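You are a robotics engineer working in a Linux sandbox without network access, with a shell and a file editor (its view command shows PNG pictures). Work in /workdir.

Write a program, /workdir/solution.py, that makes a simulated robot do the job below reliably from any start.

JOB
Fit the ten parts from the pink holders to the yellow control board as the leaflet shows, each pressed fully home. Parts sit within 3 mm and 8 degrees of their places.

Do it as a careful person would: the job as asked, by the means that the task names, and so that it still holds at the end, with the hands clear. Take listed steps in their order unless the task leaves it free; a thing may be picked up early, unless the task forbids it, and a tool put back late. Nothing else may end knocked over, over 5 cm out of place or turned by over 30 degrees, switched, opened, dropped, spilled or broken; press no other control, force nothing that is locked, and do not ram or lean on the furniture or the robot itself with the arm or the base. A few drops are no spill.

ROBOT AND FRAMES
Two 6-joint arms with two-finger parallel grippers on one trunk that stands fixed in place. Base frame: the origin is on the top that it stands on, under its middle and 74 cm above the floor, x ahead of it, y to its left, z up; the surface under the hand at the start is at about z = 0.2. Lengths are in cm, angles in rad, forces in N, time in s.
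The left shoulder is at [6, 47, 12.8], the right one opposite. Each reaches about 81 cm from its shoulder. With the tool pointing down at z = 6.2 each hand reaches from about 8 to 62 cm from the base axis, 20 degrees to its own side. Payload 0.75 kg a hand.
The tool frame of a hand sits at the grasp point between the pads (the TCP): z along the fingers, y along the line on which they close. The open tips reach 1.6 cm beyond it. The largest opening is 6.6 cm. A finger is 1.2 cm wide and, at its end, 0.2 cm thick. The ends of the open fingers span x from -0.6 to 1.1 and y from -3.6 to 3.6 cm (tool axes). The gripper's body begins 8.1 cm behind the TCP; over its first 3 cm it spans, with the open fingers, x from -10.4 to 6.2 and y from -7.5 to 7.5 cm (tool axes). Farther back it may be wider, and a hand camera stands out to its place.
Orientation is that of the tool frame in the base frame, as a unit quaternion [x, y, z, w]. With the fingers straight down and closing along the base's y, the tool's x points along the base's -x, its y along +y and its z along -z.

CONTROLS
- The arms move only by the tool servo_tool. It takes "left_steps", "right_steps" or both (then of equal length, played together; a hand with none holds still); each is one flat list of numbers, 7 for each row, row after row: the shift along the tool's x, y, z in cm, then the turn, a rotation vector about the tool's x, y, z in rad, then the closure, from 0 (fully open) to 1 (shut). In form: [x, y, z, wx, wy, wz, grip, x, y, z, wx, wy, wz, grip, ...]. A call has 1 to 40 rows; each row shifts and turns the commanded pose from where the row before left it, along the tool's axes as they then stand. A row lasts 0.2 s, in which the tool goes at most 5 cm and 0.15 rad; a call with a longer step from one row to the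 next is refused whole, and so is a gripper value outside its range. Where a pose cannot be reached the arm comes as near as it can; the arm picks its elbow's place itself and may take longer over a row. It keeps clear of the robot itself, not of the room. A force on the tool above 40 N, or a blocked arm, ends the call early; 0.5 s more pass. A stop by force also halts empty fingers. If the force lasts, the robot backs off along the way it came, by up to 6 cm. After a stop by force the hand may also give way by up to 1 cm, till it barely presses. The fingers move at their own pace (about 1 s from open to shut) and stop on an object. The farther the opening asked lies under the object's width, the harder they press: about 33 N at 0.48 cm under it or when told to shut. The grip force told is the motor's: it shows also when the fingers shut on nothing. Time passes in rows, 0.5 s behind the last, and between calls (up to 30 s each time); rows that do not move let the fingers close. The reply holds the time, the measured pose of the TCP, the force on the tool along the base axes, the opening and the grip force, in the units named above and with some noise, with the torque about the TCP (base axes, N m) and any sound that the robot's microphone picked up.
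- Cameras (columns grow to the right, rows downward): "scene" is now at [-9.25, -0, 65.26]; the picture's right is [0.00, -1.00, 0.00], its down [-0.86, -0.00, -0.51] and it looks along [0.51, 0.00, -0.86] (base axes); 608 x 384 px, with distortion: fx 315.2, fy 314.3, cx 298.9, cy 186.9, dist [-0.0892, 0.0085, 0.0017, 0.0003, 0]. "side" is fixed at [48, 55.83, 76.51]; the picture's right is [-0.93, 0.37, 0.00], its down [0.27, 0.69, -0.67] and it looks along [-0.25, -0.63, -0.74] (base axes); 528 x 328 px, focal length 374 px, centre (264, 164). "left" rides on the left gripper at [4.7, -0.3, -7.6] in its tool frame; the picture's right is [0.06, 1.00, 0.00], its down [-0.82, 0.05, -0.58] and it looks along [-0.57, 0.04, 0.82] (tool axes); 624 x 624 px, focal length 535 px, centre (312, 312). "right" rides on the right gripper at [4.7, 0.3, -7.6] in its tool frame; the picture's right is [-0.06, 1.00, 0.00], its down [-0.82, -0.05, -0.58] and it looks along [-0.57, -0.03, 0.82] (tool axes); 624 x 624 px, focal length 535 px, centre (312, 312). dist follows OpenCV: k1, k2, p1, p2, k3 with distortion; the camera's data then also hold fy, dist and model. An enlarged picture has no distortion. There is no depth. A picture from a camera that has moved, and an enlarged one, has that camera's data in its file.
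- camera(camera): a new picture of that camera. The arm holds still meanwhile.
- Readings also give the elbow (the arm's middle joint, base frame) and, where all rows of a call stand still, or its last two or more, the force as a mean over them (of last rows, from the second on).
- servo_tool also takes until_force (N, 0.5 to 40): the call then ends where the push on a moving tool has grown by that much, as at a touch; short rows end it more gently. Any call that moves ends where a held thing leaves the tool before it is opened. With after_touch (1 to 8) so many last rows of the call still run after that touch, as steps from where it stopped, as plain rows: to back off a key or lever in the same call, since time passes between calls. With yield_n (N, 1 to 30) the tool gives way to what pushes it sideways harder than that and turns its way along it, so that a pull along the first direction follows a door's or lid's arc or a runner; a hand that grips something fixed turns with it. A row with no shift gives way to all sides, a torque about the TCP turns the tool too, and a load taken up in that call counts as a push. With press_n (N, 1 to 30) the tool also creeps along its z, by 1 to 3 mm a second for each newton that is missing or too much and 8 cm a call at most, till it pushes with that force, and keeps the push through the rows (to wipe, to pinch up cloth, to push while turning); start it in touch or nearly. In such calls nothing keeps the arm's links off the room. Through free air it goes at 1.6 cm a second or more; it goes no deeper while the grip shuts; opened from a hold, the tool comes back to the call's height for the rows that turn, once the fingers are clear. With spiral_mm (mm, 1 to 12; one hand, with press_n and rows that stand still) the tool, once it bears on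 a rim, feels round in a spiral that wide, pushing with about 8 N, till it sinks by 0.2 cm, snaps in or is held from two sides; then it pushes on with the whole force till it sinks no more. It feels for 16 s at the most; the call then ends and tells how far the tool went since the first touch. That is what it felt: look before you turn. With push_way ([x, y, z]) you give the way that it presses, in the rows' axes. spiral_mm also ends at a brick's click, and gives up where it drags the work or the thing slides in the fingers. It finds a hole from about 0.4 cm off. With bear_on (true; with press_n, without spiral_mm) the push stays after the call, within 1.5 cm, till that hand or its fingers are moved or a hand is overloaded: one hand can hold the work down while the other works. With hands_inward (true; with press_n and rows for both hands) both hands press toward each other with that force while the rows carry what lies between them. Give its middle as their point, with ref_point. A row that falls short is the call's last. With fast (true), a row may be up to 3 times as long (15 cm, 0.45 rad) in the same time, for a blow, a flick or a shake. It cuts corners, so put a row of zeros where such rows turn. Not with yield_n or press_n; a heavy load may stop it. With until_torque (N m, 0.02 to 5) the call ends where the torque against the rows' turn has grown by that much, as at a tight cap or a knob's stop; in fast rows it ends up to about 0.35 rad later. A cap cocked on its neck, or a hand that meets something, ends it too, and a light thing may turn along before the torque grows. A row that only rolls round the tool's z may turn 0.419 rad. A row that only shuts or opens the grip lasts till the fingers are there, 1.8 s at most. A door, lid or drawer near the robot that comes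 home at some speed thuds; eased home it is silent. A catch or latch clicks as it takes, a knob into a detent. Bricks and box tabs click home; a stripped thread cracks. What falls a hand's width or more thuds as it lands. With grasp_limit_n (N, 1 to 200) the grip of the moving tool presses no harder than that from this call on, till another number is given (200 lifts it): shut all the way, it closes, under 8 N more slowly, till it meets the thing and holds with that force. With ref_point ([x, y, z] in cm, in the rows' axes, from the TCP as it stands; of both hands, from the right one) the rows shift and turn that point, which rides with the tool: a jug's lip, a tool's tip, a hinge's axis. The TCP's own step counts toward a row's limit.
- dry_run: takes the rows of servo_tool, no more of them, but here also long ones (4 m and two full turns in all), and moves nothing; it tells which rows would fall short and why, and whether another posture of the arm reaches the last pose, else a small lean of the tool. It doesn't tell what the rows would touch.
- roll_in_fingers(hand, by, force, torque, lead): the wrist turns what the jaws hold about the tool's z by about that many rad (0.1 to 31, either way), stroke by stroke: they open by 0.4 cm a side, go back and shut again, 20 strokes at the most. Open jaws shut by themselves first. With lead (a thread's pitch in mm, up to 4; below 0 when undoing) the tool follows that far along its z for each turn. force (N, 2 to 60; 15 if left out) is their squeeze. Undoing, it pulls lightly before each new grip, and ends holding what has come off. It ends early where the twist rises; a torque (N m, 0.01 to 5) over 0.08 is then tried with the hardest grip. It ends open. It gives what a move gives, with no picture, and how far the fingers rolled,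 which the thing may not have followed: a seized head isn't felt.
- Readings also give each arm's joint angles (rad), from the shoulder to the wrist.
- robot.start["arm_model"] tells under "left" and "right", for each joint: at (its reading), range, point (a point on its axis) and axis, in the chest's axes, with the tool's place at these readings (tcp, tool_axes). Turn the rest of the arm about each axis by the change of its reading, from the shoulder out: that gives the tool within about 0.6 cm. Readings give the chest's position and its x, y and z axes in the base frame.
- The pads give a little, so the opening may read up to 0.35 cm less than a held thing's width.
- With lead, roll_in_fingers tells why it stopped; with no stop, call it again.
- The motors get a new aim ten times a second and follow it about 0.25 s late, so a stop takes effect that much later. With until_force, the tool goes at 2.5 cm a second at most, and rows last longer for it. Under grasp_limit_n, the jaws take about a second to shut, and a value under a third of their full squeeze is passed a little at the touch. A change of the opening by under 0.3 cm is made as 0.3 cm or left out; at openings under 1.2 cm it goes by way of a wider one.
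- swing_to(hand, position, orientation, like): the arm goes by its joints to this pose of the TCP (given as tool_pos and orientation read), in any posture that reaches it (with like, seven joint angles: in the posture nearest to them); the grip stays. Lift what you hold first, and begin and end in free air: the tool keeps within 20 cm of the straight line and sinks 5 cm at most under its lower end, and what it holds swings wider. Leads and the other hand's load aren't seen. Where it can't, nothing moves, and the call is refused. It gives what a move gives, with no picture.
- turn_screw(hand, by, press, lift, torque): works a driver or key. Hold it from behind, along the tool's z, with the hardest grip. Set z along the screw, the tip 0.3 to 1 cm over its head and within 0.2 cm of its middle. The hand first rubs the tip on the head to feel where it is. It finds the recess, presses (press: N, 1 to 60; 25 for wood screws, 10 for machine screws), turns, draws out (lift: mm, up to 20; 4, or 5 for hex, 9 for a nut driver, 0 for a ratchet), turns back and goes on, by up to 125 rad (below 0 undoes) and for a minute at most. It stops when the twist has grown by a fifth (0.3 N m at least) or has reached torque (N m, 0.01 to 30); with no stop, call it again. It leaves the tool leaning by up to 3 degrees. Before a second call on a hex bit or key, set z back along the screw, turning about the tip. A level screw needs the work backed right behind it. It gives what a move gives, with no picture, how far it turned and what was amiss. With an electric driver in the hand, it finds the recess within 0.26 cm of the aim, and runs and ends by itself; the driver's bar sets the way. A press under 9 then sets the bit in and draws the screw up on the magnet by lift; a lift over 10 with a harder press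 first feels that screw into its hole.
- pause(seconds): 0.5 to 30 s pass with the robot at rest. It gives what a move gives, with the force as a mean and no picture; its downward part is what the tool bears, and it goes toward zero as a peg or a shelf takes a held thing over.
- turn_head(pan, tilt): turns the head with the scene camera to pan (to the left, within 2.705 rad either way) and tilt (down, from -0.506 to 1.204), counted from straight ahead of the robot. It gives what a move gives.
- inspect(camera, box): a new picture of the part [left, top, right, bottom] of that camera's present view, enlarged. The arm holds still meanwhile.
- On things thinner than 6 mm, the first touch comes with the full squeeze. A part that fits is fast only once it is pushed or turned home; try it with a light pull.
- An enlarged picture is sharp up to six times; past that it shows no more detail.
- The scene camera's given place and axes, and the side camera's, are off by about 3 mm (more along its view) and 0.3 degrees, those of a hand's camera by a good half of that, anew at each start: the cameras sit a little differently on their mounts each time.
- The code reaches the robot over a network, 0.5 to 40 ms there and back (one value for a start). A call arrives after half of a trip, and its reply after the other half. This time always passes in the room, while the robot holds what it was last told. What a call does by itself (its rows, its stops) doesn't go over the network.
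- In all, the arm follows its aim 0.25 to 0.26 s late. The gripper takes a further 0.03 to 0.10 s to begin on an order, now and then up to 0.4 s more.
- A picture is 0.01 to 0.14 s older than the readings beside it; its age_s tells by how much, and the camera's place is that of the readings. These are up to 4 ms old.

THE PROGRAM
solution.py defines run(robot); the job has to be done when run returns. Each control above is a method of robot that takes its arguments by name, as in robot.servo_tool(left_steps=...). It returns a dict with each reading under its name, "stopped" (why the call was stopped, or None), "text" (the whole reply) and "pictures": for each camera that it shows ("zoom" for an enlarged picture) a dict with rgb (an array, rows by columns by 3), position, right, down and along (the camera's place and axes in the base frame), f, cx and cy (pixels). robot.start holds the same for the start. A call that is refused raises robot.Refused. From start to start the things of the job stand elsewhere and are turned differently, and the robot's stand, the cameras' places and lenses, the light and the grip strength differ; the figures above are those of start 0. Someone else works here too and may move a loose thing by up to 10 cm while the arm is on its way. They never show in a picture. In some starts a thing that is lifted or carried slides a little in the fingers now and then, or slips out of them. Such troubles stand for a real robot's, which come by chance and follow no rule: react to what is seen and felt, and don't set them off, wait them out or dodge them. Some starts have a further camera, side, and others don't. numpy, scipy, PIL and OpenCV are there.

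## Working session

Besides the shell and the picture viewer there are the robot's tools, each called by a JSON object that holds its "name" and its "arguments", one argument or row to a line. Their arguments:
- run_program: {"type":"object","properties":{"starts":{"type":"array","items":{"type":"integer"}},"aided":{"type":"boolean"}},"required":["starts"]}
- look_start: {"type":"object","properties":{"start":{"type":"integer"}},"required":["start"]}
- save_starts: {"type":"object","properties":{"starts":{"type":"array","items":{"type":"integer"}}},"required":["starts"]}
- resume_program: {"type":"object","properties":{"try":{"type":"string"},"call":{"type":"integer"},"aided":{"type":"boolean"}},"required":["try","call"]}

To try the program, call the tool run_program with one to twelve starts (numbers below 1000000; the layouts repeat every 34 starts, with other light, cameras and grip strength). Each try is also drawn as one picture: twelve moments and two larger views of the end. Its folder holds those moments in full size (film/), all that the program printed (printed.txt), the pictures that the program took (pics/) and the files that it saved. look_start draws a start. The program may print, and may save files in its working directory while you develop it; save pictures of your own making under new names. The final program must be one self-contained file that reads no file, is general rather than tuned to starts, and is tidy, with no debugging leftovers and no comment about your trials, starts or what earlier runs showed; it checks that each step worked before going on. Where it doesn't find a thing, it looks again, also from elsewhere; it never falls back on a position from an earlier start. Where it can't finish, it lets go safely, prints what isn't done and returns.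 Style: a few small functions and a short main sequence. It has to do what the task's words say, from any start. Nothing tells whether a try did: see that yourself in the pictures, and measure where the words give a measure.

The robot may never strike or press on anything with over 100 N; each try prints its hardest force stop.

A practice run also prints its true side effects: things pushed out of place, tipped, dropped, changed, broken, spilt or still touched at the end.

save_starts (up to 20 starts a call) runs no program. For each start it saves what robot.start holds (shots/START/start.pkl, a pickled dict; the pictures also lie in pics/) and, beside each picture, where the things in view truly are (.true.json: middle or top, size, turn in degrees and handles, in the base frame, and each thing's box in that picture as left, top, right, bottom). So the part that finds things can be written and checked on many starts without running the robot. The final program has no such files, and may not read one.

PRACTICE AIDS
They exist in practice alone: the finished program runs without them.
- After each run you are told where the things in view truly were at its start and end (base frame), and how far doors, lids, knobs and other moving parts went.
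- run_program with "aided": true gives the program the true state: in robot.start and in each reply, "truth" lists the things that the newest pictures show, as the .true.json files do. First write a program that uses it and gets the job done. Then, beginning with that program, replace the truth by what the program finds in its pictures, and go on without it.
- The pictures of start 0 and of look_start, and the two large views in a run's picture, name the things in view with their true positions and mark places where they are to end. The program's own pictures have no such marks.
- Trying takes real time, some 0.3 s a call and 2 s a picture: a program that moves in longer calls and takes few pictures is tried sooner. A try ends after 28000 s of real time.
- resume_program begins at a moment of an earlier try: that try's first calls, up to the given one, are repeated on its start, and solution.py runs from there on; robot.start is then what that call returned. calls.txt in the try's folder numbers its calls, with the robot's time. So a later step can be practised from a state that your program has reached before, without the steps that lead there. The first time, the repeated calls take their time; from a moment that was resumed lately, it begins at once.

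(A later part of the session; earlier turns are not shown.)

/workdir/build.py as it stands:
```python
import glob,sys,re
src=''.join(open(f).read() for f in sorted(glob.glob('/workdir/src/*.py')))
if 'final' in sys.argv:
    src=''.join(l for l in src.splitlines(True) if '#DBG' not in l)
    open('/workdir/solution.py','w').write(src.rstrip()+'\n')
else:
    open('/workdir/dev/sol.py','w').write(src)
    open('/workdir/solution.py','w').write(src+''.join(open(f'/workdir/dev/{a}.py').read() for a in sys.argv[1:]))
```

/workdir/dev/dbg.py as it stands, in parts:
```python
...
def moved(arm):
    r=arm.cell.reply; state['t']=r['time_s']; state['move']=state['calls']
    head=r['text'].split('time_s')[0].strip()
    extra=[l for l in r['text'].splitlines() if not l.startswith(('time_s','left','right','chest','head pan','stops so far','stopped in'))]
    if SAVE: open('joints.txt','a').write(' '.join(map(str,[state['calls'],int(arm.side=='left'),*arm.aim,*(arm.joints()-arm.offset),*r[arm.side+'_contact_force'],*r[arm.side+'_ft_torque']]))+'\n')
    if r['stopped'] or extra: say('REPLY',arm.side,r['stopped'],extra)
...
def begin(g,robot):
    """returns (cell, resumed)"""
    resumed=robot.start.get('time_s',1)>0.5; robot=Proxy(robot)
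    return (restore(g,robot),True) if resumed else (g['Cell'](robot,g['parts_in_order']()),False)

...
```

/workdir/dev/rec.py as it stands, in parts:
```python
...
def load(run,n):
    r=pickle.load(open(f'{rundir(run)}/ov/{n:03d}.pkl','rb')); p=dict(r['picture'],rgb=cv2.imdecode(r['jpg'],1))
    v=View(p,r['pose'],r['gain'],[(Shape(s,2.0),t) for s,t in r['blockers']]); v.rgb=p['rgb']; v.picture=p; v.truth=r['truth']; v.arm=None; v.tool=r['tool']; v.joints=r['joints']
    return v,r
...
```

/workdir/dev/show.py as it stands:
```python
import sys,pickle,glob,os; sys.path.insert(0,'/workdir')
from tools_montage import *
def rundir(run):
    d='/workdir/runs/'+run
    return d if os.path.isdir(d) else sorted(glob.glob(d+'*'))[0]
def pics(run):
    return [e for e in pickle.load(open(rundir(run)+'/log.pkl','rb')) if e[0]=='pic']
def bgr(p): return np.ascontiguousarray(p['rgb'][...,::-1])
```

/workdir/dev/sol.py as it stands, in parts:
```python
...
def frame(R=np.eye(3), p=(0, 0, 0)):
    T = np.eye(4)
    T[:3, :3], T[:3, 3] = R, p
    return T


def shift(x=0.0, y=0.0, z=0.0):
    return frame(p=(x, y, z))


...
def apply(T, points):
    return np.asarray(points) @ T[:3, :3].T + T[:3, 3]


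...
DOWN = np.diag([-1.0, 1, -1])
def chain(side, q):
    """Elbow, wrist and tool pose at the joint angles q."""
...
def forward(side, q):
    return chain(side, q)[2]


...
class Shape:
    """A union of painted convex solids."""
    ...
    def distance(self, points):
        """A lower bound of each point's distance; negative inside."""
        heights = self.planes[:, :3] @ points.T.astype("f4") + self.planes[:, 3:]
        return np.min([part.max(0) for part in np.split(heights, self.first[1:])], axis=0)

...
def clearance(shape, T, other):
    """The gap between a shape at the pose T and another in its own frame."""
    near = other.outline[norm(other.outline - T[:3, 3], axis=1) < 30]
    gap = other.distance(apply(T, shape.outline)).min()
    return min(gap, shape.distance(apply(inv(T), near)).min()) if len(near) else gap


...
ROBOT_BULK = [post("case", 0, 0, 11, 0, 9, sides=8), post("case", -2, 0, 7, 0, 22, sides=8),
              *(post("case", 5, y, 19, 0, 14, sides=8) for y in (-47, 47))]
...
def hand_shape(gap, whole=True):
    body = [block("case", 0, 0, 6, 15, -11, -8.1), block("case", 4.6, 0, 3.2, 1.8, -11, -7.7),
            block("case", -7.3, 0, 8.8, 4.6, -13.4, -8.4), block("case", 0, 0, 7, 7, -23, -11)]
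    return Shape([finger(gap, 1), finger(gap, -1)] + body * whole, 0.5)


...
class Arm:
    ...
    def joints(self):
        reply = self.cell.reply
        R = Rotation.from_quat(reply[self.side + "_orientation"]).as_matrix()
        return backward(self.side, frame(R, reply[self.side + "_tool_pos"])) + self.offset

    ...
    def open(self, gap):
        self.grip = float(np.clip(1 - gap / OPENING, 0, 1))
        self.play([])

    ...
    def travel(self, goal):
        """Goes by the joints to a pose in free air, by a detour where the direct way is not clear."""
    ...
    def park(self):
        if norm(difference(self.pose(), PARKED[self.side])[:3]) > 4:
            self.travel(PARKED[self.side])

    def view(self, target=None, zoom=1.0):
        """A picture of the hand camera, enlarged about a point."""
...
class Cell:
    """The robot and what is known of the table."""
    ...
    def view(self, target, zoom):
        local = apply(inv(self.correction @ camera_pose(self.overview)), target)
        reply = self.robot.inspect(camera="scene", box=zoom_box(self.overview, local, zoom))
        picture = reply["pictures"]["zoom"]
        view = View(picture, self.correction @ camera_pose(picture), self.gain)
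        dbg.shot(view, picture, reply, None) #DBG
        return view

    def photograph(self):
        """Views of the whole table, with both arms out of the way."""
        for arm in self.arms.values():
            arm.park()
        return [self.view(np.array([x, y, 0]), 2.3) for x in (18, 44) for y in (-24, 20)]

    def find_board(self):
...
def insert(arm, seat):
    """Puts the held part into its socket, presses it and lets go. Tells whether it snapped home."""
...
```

```bash
cd /workdir && python3 - <<'E'
import numpy as np
np.set_printoptions(suppress=True,precision=0,linewidth=200)
J=np.loadtxt('runs/029_start2/joints.txt')
for r in J[(J[:,0]<=240)&(J[:,1]==0)]:
    print(int(r[0]),'L' if r[1] else 'R',np.round(r[8:14],2).tolist(),(r[2:8]-r[8:14])*1e3,r[14:17])
E
grep -a "REPLY\|OFF" runs/029_start2/dbg.txt | cut -c1-260 | head -20
```

```text
4 R [0.43, -0.12, 1.78, 0.0, 1.46, 0.43] [-3. -9.  6. -5. -0. -4.] [6. 3. 2.]
72 R [1.22, 0.64, 0.95, -0.0, 1.55, 1.22] [  3.   4. -14.  11.  -2.   7.] [-3. -9. -2.]
74 R [0.92, 0.42, 1.49, 0.13, 1.04, -0.59] [ -3. -15.  11.   8.  -7.  -5.] [5. 8. 0.]
76 R [1.02, 0.69, 1.0, -0.07, 1.7, -0.13] [ 4.  5. -9.  5.  2.  3.] [-5. -9. -3.]
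78 R [0.91, 0.75, 0.96, -0.03, 1.43, -1.83] [ -4.   3.  -5.   6.   1. -11.] [-3. -4.  0.]
80 R [1.07, 0.92, 0.65, -0.01, 1.57, 2.62] [  8.  -6.   6.   6. -10.   7.] [ -6. -13.  -3.]
82 R [1.24, 0.6, 1.33, -0.28, 1.2, 1.6] [  6. -22.   6.  10.  -1.  -8.] [ 2.  8. -1.]
84 R [1.05, 1.0, 0.56, 0.2, 1.71, 1.12] [ -2.   6. -21.  10.   5.  -3.] [ -8. -12.  -2.]
86 R [0.43, -0.12, 1.78, -0.0, 1.47, 0.48] [ 4. -4.  4. -8.  4.  5.] [5. 4. 3.]
117 R [1.12, 0.72, 0.86, 0.3, 1.72, 2.26] [ 59.  20. -11.  46. -19.  19.] [ -2. -27.   4.]
118 R [1.16, 0.73, 0.85, 0.33, 1.71, 2.27] [22.  9. -8. 15. -8.  5.] [ -1. -13.   4.]
119 R [1.15, 0.75, 0.81, 0.33, 1.72, 2.3] [ 35.  19.   0.  18. -17.  -2.] [ -4. -25.   5.]
120 R [1.15, 0.75, 0.81, 0.33, 1.72, 2.29] [ 44.  26.  10.  24. -21. -12.] [  3. -11.  12.]
121 R [1.15, 0.76, 0.8, 0.33, 1.72, 2.29] [ 52.  28.  21.  31. -32.  -9.] [ -4. -24.   7.]
122 R [1.15, 0.76, 0.79, 0.33, 1.73, 2.29] [ 53.  23.  28.  30. -39.  -9.] [ -4. -25.   8.]
123 R [1.13, 0.82, 0.59, 0.32, 1.92, 2.33] [-14. -16.  -5.  22. -31.  -3.] [-14. -21. -18.]
124 R [1.1, 0.86, 0.39, 0.32, 2.07, 2.38] [ 21.   6.  17.  20. -22.   1.] [ -6. -14.  -7.]
125 R [0.4, -0.13, 1.77, -0.01, 1.48, 0.47] [ 36.   2.  21.  -4. -10.  15.] [4. 1. 3.]
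143 R [0.4, -0.14, 1.77, -0.01, 1.48, 0.47] [37.  7. 13. -3. -8. 15.] [2. 1. 1.]
144 R [1.31, 0.72, 1.11, -0.04, 1.31, -1.94] [ 21.  13. -12.  21. -11.  -9.] [-3. -9. -0.]
146 R [1.43, 0.83, 0.92, -0.03, 1.38, 2.72] [27.  8. -9. 23. -8.  3.] [ -1. -10.  -1.]
148 R [1.42, 0.77, 1.07, -0.03, 1.38, -1.33] [ 18. -15.   6.  26.  -8. -10.] [ 1. 11. -1.]
149 R [1.41, 0.77, 1.07, -0.02, 1.38, -1.33] [ 18. -14.   3.  24.  -6.  -7.] [ 2. 11.  1.]
150 R [1.41, 0.76, 1.07, -0.02, 1.38, -1.33] [ 25. -14.   5.  27. -10.  -8.] [ 3. 10. -2.]
151 R [1.42, 0.76, 1.08, -0.02, 1.38, -1.34] [ 26.   7.  -0.  26. -12.  -3.] [-1. -7. -0.]
152 R [1.43, 0.76, 1.08, -0.01, 1.37, -1.34] [ 26.   9.  -6.  29. -11.  -3.] [ -1. -10.  -0.]
153 R [1.43, 0.76, 1.07, -0.01, 1.37, -1.34] [ 25.   9.  -5.  29. -12.  -4.] [-1. -9. -0.]
154 R [1.43, 0.73, 0.98, -0.01, 1.5, -1.34] [ 23. -16. -11.  25.  -4.  -4.] [ 1. -0. -4.]
155 R [1.43, 0.71, 0.91, -0.01, 1.6, -1.34] [ 23. -14.  -9.  26.  -7.  -4.] [ 0.  0. -4.]
156 R [0.41, -0.13, 1.76, -0.01, 1.48, 0.47] [ 26.  -3.  23.  -5. -10.  19.] [5. 3. 4.]
164 R [0.4, -0.13, 1.77, -0.01, 1.48, 0.47] [ 29.  -1.  20.  -6. -10.  16.] [4. 2. 2.]
165 R [1.31, 0.72, 1.1, -0.04, 1.31, -1.96] [ 27.  16. -13.  18.  -9.  -1.] [-3. -8. -0.]
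167 R [1.43, 0.83, 0.93, -0.03, 1.37, 2.71] [ 26.  14. -16.  24.  -5.   5.] [-1. -9. -0.]
169 R [1.42, 0.77, 1.07, -0.02, 1.38, -1.33] [17. -8. -3. 22. -4. -8.] [ 2. 11. -1.]
170 R [1.42, 0.77, 1.07, -0.02, 1.38, -1.33] [17. -7. -3. 24. -4. -9.] [-0.  6. -1.]
171 R [1.41, 0.77, 1.07, -0.02, 1.39, -1.34] [ 22.   2.  -6.  27. -13.  -6.] [-1. -4. -2.]
172 R [1.42, 0.76, 1.07, -0.02, 1.37, -1.34] [25.  5. -9. 29. -4. -5.] [ 0. -0. -0.]
173 R [1.42, 0.77, 1.07, -0.01, 1.38, -1.34] [25.  7. -8. 27. -4. -7.] [1. 1. 1.]
174 R [1.42, 0.77, 1.07, -0.01, 1.38, -1.34] [25.  7. -9. 27. -4. -6.] [ 0.  0. -0.]
175 R [1.43, 0.74, 0.98, -0.01, 1.5, -1.34] [ 23. -16. -11.  25.  -4.  -5.] [ 0. -0. -5.]
176 R [1.43, 0.72, 0.91, -0.01, 1.6, -1.34] [ 20. -15. -13.  26.  -2.  -5.] [ 1.  0. -4.]
177 R [0.4, -0.14, 1.77, -0.0, 1.48, 0.47] [30.  6. 13. -7. -8. 17.] [5. 3. 3.]
191 R [0.4, -0.14, 1.78, -0.0, 1.48, 0.47] [32.  9.  8. -8. -7. 14.] [2. 2. 1.]
192 R [1.32, 0.73, 1.1, -0.04, 1.3, -1.95] [ 19.  12. -14.  19.  -2. -13.] [-2. -8. -2.]
194 R [1.44, 0.83, 0.93, -0.03, 1.37, 2.72] [ 24.  11. -13.  24.  -5.   1.] [ -1. -11.  -2.]
196 R [1.42, 0.76, 1.08, -0.02, 1.37, -1.32] [ 17. -11.  -0.  21.  -4. -13.] [ 2. 12. -0.]
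197 R [1.42, 0.76, 1.08, -0.02, 1.37, -1.32] [ 17. -10.  -1.  23.  -6. -14.] [ 0.  5. -1.]
198 R [1.41, 0.76, 1.08, -0.02, 1.38, -1.33] [ 22.  -1.   0.  26. -10. -12.] [ 1.  4. -1.]
199 R [1.42, 0.76, 1.08, -0.02, 1.37, -1.33] [ 24.   1.  -5.  32.  -4. -15.] [ 1.  4. -0.]
200 R [1.43, 0.76, 1.08, -0.01, 1.37, -1.33] [ 25.   2.  -8.  27. -11. -13.] [-1. -5. -1.]
201 R [1.43, 0.76, 1.08, -0.01, 1.37, -1.33] [ 25.   3. -10.  31.  -8. -12.] [-0. -7. -2.]
203 R [1.43, 0.76, 1.15, -0.01, 1.27, -1.35] [ 27.  17.  -2.  28.  -4. -19.] [1. 2. 2.]
204 R [1.43, 0.77, 1.15, -0.01, 1.27, -1.36] [ 28.  17.  -9.  28.  -1. -14.] [-0. -4.  1.]
205 R [1.43, 0.77, 1.15, -0.01, 1.27, -1.35] [ 24.  18.  -9.  30.  -1. -17.] [-0. -3.  2.]
207 R [1.43, 0.79, 1.19, -0.01, 1.19, -1.35] [ 27.  16.  -2.  23.  -6. -15.] [1. 2. 2.]
208 R [1.44, 0.8, 1.19, -0.02, 1.2, -1.35] [ 27.  15.  -9.  27.  -6. -15.] [-1. -5.  1.]
209 R [1.44, 0.8, 1.19, -0.02, 1.2, -1.36] [ 27.  14.  -8.  27.  -8. -13.] [-1. -6.  0.]
210 R [1.44, 0.77, 1.15, -0.01, 1.28, -1.36] [ 27. -13. -11.  24.  -6. -10.] [ 0. -0. -3.]
211 R [1.44, 0.74, 1.09, -0.02, 1.39, -1.36] [ 24. -12. -15.  25.  -1. -10.] [ 1. -1. -5.]
213 R [1.47, 0.44, 1.53, -0.31, 0.81, 0.72] [ 24.  -9.   6.  23. -17.  -3.] [1. 8. 1.]
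225 R [1.48, 0.44, 1.54, -0.31, 0.81, 0.72] [ 22.  -4.   1.  23. -16.  -3.] [-0.  4. -1.]
226 R [1.51, 0.34, 1.53, -0.3, 0.94, 0.72] [ 19.  -9. -11.  35. -14. -23.] [-1.  0. -4.]
228 R [0.43, -0.12, 1.78, 0.02, 1.47, 0.48] [24. 14.  3. -3.  0.  1.] [4. 3. 3.]
[286 409s 449r92] REPLY left None ['heard: snap']
[404 540s 615r113] REPLY left None ['heard: snap']
[531 699s 795r134] REPLY right None ['heard: snap']
[619 820s 927r147] REPLY left None ['heard: snap']
[701 939s 1043r163] REPLY right None ['heard: snap']
[1007 1260s 1404r206] REPLY right None ['heard: snap']
[1121 1395s 1552r228] REPLY left None ['heard: snap']
[1307 1672s 1830r283] REPLY left None ['heard: snap']
[1423 1829s 1999r314] REPLY left None ['heard: snap']
[1493 1901s 2090r324] REPLY right None ['heard: snap']
```

```bash
cd /workdir && sed -n 115,127p runs/029_start2/calls.txt | cut -c1-400; ls runs/029_start2/ | grep -v pkl; ls runs/029_start2/film | head -20; python3 - <<'E'
import numpy as np,glob,sys
sys.path.insert(0,'dev')
np.set_printoptions(suppress=True,precision=0,linewidth=200)
for d in sorted(glob.glob('runs/02[89]_start*')):
    J=np.loadtxt(d+'/joints.txt')
    print(d)
    for left,q0 in ((1,-0.55),(0,0.42)):
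        P=J[(J[:,1]==left)&(np.abs(J[:,8]-q0)<0.08)&(J[:,9]<0.1)]
        print('  L' if left else '  R',' '.join(f"{int(r[0])}:{(r[2]-r[8])*1e3:.0f},{(r[5]-r[11])*1e3:.0f},{(r[7]-r[13])*1e3:.0f}" for r in P[::max(1,len(P)//10)]))
E
```

```text
115 143.3 s servo_tool
116 143.3 s camera
117 147.3 s servo_tool
118 148.6 s servo_tool
119 149.9 s servo_tool
120 151.1 s servo_tool
121 152.2 s servo_tool
122 153.2 s servo_tool
123 154.9 s servo_tool
124 156.2 s servo_tool
125 159.7 s servo_tool
126 161.1 s servo_tool
127 163.5 s servo_tool
calls.txt
dbg.txt
film
film.png
joints.txt
ov
printed.txt
solution.py
00_0s.png
01_43s.png
02_104s.png
03_160s.png
04_273s.png
05_440s.png
06_687s.png
07_897s.png
08_1104s.png
09_1293s.png
10_1590s.png
11_1911s.png
runs/028_start0
  L 3:-12,15,-13 344:-15,10,-3 483:-16,13,-19 1190:-3,13,-13 1290:-12,11,-9 1299:-5,15,-9 1337:-9,9,-20 1350:2,13,-13 1367:-4,10,-11 1439:-14,8,-29 1566:2,7,-2
  R 4:0,-7,5 466:-3,-8,3 1003:0,-8,1 1070:-6,-4,2 1125:-2,-2,3 1526:-4,-1,3 1660:-3,-4,5 1696:-6,-3,4 1733:-2,-5,12 1770:7,-8,11 1808:6,-5,8 1880:4,-6,-6
runs/028_start1
  L 3:3,0,3 270:-6,6,-9 526:-2,2,-6 588:3,2,5 650:-5,3,-14 750:4,3,-3 843:-2,5,-14 1297:3,-1,4 1638:-2,3,-5 1731:6,0,-1 1829:2,-1,-5 1920:15,-4,8
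  R 4:3,-8,4 258:-9,-9,-8 440:0,-3,-2 530:2,-8,3 562:-1,-8,7 1073:-6,-8,1 1245:3,-12,0 1400:2,-9,3 1510:-4,-15,3 1513:-6,-19,13 1633:1,-11,10
runs/029_start2
  L 3:-4,10,-3 97:-11,13,-12 293:-8,10,-16 420:-17,11,-19 626:-3,7,-14 668:-1,13,-15 926:-16,16,-25 1133:-6,11,-9 1157:-5,9,-8 1200:4,7,-0 1292:2,11,2 1321:4,9,-2 1430:5,11,10
  R 4:-3,-5,-4 125:36,-4,15 156:26,-5,19 177:30,-7,17 228:24,-3,1 336:27,-3,5 550:31,-3,6 708:26,-4,9 879:15,-3,-7 1025:15,0,-11 1186:23,-8,10 1333:21,-3,-0 1352:38,-7,5 1437:22,-2,-5
runs/029_start3
  L 3:1,10,5 363:-9,10,-13 478:-18,13,-15 599:-3,14,1 913:-9,16,-21 1197:-4,14,-13 1231:-5,14,-6 1258:-4,14,-15 1292:-3,9,0 1356:8,14,11 1575:-5,11,4
  R 4:-13,-2,-8 132:-4,-1,-6 471:-12,-1,-2 669:-5,-1,1 982:-14,-3,6 1031:-7,-8,8 1206:-10,0,4 1262:-10,-1,4 1394:-11,-4,-7 1517:-10,-6,4
runs/029_start4
  L 3:-11,9,-9 367:-13,12,-22 665:-13,10,-14 1104:-1,3,-1 1283:-17,9,-26 1340:-0,3,-5 1377:-5,5,-4 1463:-0,8,1 1483:-2,10,-24 1514:-9,-3,5 1538:5,-0,-2
  R 4:-5,-0,-7 300:-13,3,-4 325:-1,-3,-1 458:-3,-4,-3 658:-7,-4,0 763:6,-6,10 845:2,-6,-3 911:1,-9,-1 1040:6,-4,7 1186:9,-10,8 1251:6,-4,19 1264:16,-6,13 1276:7,-13,20 1394:9,-6,11
runs/029_start5
  L 3:-10,10,-9 119:-5,9,-0 492:2,12,-10 819:-1,16,-10 1216:-3,12,-9 1245:-4,13,-14 1269:-6,13,-10 1322:-5,11,-13 1349:-6,12,-10 1492:3,14,-8 1697:-9,15,-11
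  R 4:-2,-2,-1 300:-4,-4,1 354:-9,2,-1 673:-1,-1,4 865:-5,1,4 946:-10,1,-9 1241:-0,-2,-3 1255:-9,0,0 1273:-0,-1,1 1329:-3,3,9 1385:2,-1,2 1546:-3,-2,-8 1631:-1,-1,-5
runs/029_start6
  L 3:3,10,2 188:8,7,4 284:-10,9,-13 428:32,-43,-73 445:-2,7,-0 534:-2,11,-0 669:-2,9,4 761:-8,9,-12 772:-11,7,-14 930:-11,6,-7 1040:-9,7,-6
  R 4:-8,-6,-9 92:-2,-13,-3 196:-1,-9,0 385:8,-10,5 398:6,-15,4 526:9,-6,22 661:-7,-10,-11 734:-5,-9,2 896:3,-7,4 1002:-11,-7,-3 1033:-6,-6,-8
runs/029_start7
  L 3:9,-12,2 95:19,-17,18 211:9,-14,13 311:15,-17,9 388:1,-10,-8 461:3,-11,-2 733:4,-13,-0 880:15,-18,3 891:13,-18,-1 1147:10,-14,5
  R 4:-5,-3,-3 114:-9,1,2 157:-6,-4,2 248:-10,1,-4 383:-14,-4,-1 534:-5,-4,4 690:-6,-4,-5 724:-0,-6,4 815:-7,-5,-1 921:-11,-2,-14 1111:-3,-6,-1 1141:-5,-4,-1
```

```bash
cd /workdir && python3 - <<'E'
import sys; sys.path.insert(0,'dev')
from rec import *
np.set_printoptions(suppress=True,precision=2,linewidth=200)
J=np.loadtxt('runs/029_start2/joints.txt')
L=J[J[:,0]==115][0,8:14]
import pickle
d=pickle.load(open('runs/029_start2/ck_part0_96.pkl','rb'))
oL,oR=d['arms']['left']['offset'],d['arms']['right']['offset']; bL,bR=d['arms']['left']['base'],d['arms']['right']['base']
print(oL*1e3,oR*1e3)
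TL=shift(*bL)@forward('left',L+oL); print(TL)
for c in (117,118,119,121):
    q=J[J[:,0]==c][0,8:14]; TR=shift(*bR)@forward('right',q+oR)
    h=hand_shape(6.6 if c==117 else 2.3); hl=hand_shape(2.8)
    rel=inv(TL)@TR
    pts=apply(rel,h.outline); dd=hl.distance(pts)
    print(c,TR[:3,3],TR[:3,2],TR[:3,0],'clear',clearance(h,rel,hl),h.outline[dd.argmin()],pts[dd.argmin()], 'trunk',clearance(h,TR,Shape(ROBOT_BULK,.7)), 'min z',apply(TR,h.corners)[:,2].min(), 'min x',apply(TR,h.corners)[:,0].min(), chain('right',q+oR)[1])
print('left min x',apply(TL,hand_shape(2.8).corners)[:,0].min())
E
```

```text
[ -3.7    5.34  -0.63  12.5  -13.04  -1.93] [ -5.99   0.64   5.53  11.85  -9.83 -59.24]
[[ 0.35  0.54 -0.76 16.93]
 [ 0.23 -0.84 -0.49  0.89]
 [-0.91 -0.01 -0.42 10.53]
 [ 0.    0.    0.    1.  ]]
117 [21.39 -1.92 16.72] [-0.34  0.   -0.94] [-0.46  0.87  0.17] clear -1.330823 [ 5.4  0.9 -7.7] [-10.37   0.85 -11.12] trunk 9.95606 min z 14.109254737701985 min x 16.6389761340908 [28.18 -2.04 35.52]
118 [19.33 -0.85 16.45] [-0.37  0.   -0.93] [-0.47  0.86  0.19] clear -1.3277779 [ 3.8  0.9 -7.7] [-10.37   0.51  -9.79] trunk 9.495142 min z 14.465289971957652 min x 14.880580801000898 [26.62 -1.03 35.06]
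119 [20.01 -0.27 16.44] [-0.36  0.01 -0.93] [-0.45  0.88  0.18] clear -1.6872959 [ 3.8  0.9 -7.7] [-10.01   0.44 -10.6 ] trunk 9.558103 min z 14.470347644274263 min x 15.426047950343902 [27.11 -0.61 35.13]
121 [20.16 -0.16 16.4 ] [-0.36  0.01 -0.93] [-0.45  0.87  0.19] clear -1.7915344 [ 3.8  0.9 -7.7] [ -9.91   0.44 -10.74] trunk 9.578245 min z 14.421509385685273 min x 15.588071027364055 [27.28 -0.54 35.07]
left min x 14.715388262007894
```

View /workdir/runs/029_start2/film/03_160s.png

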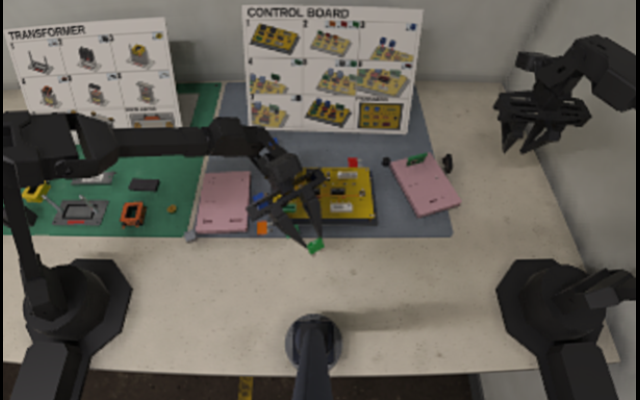

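```bash
cd /workdir
grep -n "swing_to" -r dev/*.py | head -5; cat dev/common.py | head -40; cat dev/t_plan.py | head -40
cat > dev/e_tiles.py <<'E'


def run(robot):
    import pickle
    cell, _ = dbg.begin(globals(), robot)
    Cell.survey = lambda self: None
    cell.find_board()
    log = dict(start=robot.start, board=cell.board, correction=cell.correction, gain=cell.gain, overview=cell.overview, reply=cell.reply, tiles=[], fine=[])
    def pack(v):
        return dict({k: x for k, x in v.picture.items() if k != 'rgb'}, jpg=cv2.imencode('.jpg', v.rgb, [cv2.IMWRITE_JPEG_QUALITY, 98, cv2.IMWRITE_JPEG_SAMPLING_FACTOR, cv2.IMWRITE_JPEG_SAMPLING_FACTOR_444])[1])
    log['tiles'] = [pack(v) for v in cell.photograph()]
    truth = {}
    for x, ys in ((11, (-32, -16, 0, 16, 32)), (22, (-35, -17, 0, 17, 35)), (35, (-30, -10, 10, 30)), (51, (-33, -11, 11, 33))):
        for y in ys:
            v = cell.view(np.array([x, y, 0.5]), 5)
            log['fine'].append(pack(v))
            for t in v.truth or []:
                truth[t['name'], tuple(t.get('centre', ()))] = t
    log['truth'] = list(truth.values())
    arm = cell.arms['right']
    for k in range(2):
        T = forward(arm.side, arm.aim)
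        r = cell.reply = robot.swing_to(hand=arm.side, position=T[:3, 3].tolist(), orientation=Rotation.from_matrix(T[:3, :3]).as_quat().tolist(), like=list(cell.reply['right_joint angles']))
        dbg.moved(arm)
        arm.travel(frame(DOWN, (24, -16, 18))); arm.park()
    pickle.dump(log, open('tiles.pkl', 'wb'))
E
python3 build.py e_tiles; python3 -c "
import pickle; s=pickle.load(open('shots/0/start.pkl','rb')); print(list(s.keys()))"
```

```text
dev/e_two.py:32:    arm.cell.reply = arm.cell.robot.swing_to(hand=side, position=r[side + '_tool_pos'], orientation=r[side + '_orientation'])

def start_up(robot):
    cell, resumed = dbg.begin(globals(), robot)
    if not resumed:
        cell.find_board(); cell.survey()
        for arm in cell.arms.values():
            arm.calibrate(); arm.park()
        dbg.checkpoint(cell, 'cal')
    return cell

def true_sightings(self, part, count=4):
    truth = self.robot.camera(camera='scene')['truth']
    ts = [t for t in truth if dbg.KEY[part.name] in t['name'] and t['centre'][1] < 32 and (t['centre'][2] < 3.5)]
    if not ts: raise Setback('no truth')
    place = np.array(ts[0]['centre']) + [0.3, 0.1, -0.1]
    view = self.view(place, 6); view.blockers = [(self.world, np.eye(4))]
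    found = search(part, view, place, 2.0 if place[2] > 2.3 else MAT, 1.0)[0]
    dbg.draw("sighting " + part.name, view, [(part.shape, found[1])], found[0], dbg.error(view, part, found[1]))
    return [found]
import sys,time; sys.path.insert(0,'/workdir/dev')
import dbg; dbg.SAVE=False
from sol import *
import sol
def fresh(bx=27.6,by=-1.8):
    import pickle
    class R: start=pickle.load(open('/workdir/shots/0/start.pkl','rb'))
    cell=Cell(R,parts_in_order()); cell.board=shift(bx,by,BOARD_HEIGHT)
    for a in cell.arms.values():
        T=PARKED[a.side]; cell.reply=dict(cell.reply,**{a.side+'_tool_pos':T[:3,3],a.side+'_orientation':Rotation.from_matrix(T[:3,:3]).as_quat()})
    return cell
if __name__=='__main__':
    dbg.say=lambda *a:None
    rng=np.random.default_rng(0)
    for bx,by in ((27.6,-1.8),(32.6,-1.8),(32.6,-11.8)):
        cell=fresh(bx,by); print(bx,by)
        for k,part in enumerate(cell.parts):
            cell.fitted=cell.parts[:k]; cell.rebuild(); out=[]; t=time.time()
            offers={s:receiving_grasps(a,part) for s,a in cell.arms.items()}
            for up in part.lies[::2] if len(part.lies)>3 else part.lies[-2:]:
                T=resting(part,rot(z=rng.uniform(0,7))@raising(up),np.array([15,0,0]),MAT)
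                out.append(f"{up}:"+'/'.join(f'{g.cost:.1f}' if g else '-' for g in [plan_pick(a,part,T) for a in cell.arms.values()]))
            print(' ',part.name,[round(float(o[0].cost),1) if o else None for o in offers.values()],' '.join(out).replace(', ',','),f'{time.time()-t:.0f}s',flush=True)
['stopped', 'text', 'time_s', 'left_tool_pos', 'left_orientation', 'left_contact_force', 'left_ft_torque', 'left_finger_gap', 'left_grasp_force', 'left_joint angles', 'left_elbow', 'right_tool_pos', 'right_orientation', 'right_contact_force', 'right_ft_torque', 'right_finger_gap', 'right_grasp_force', 'right_joint angles', 'right_elbow', 'chest position', 'chest axes', 'head pan, tilt', 'pictures', 'arm_model']
```

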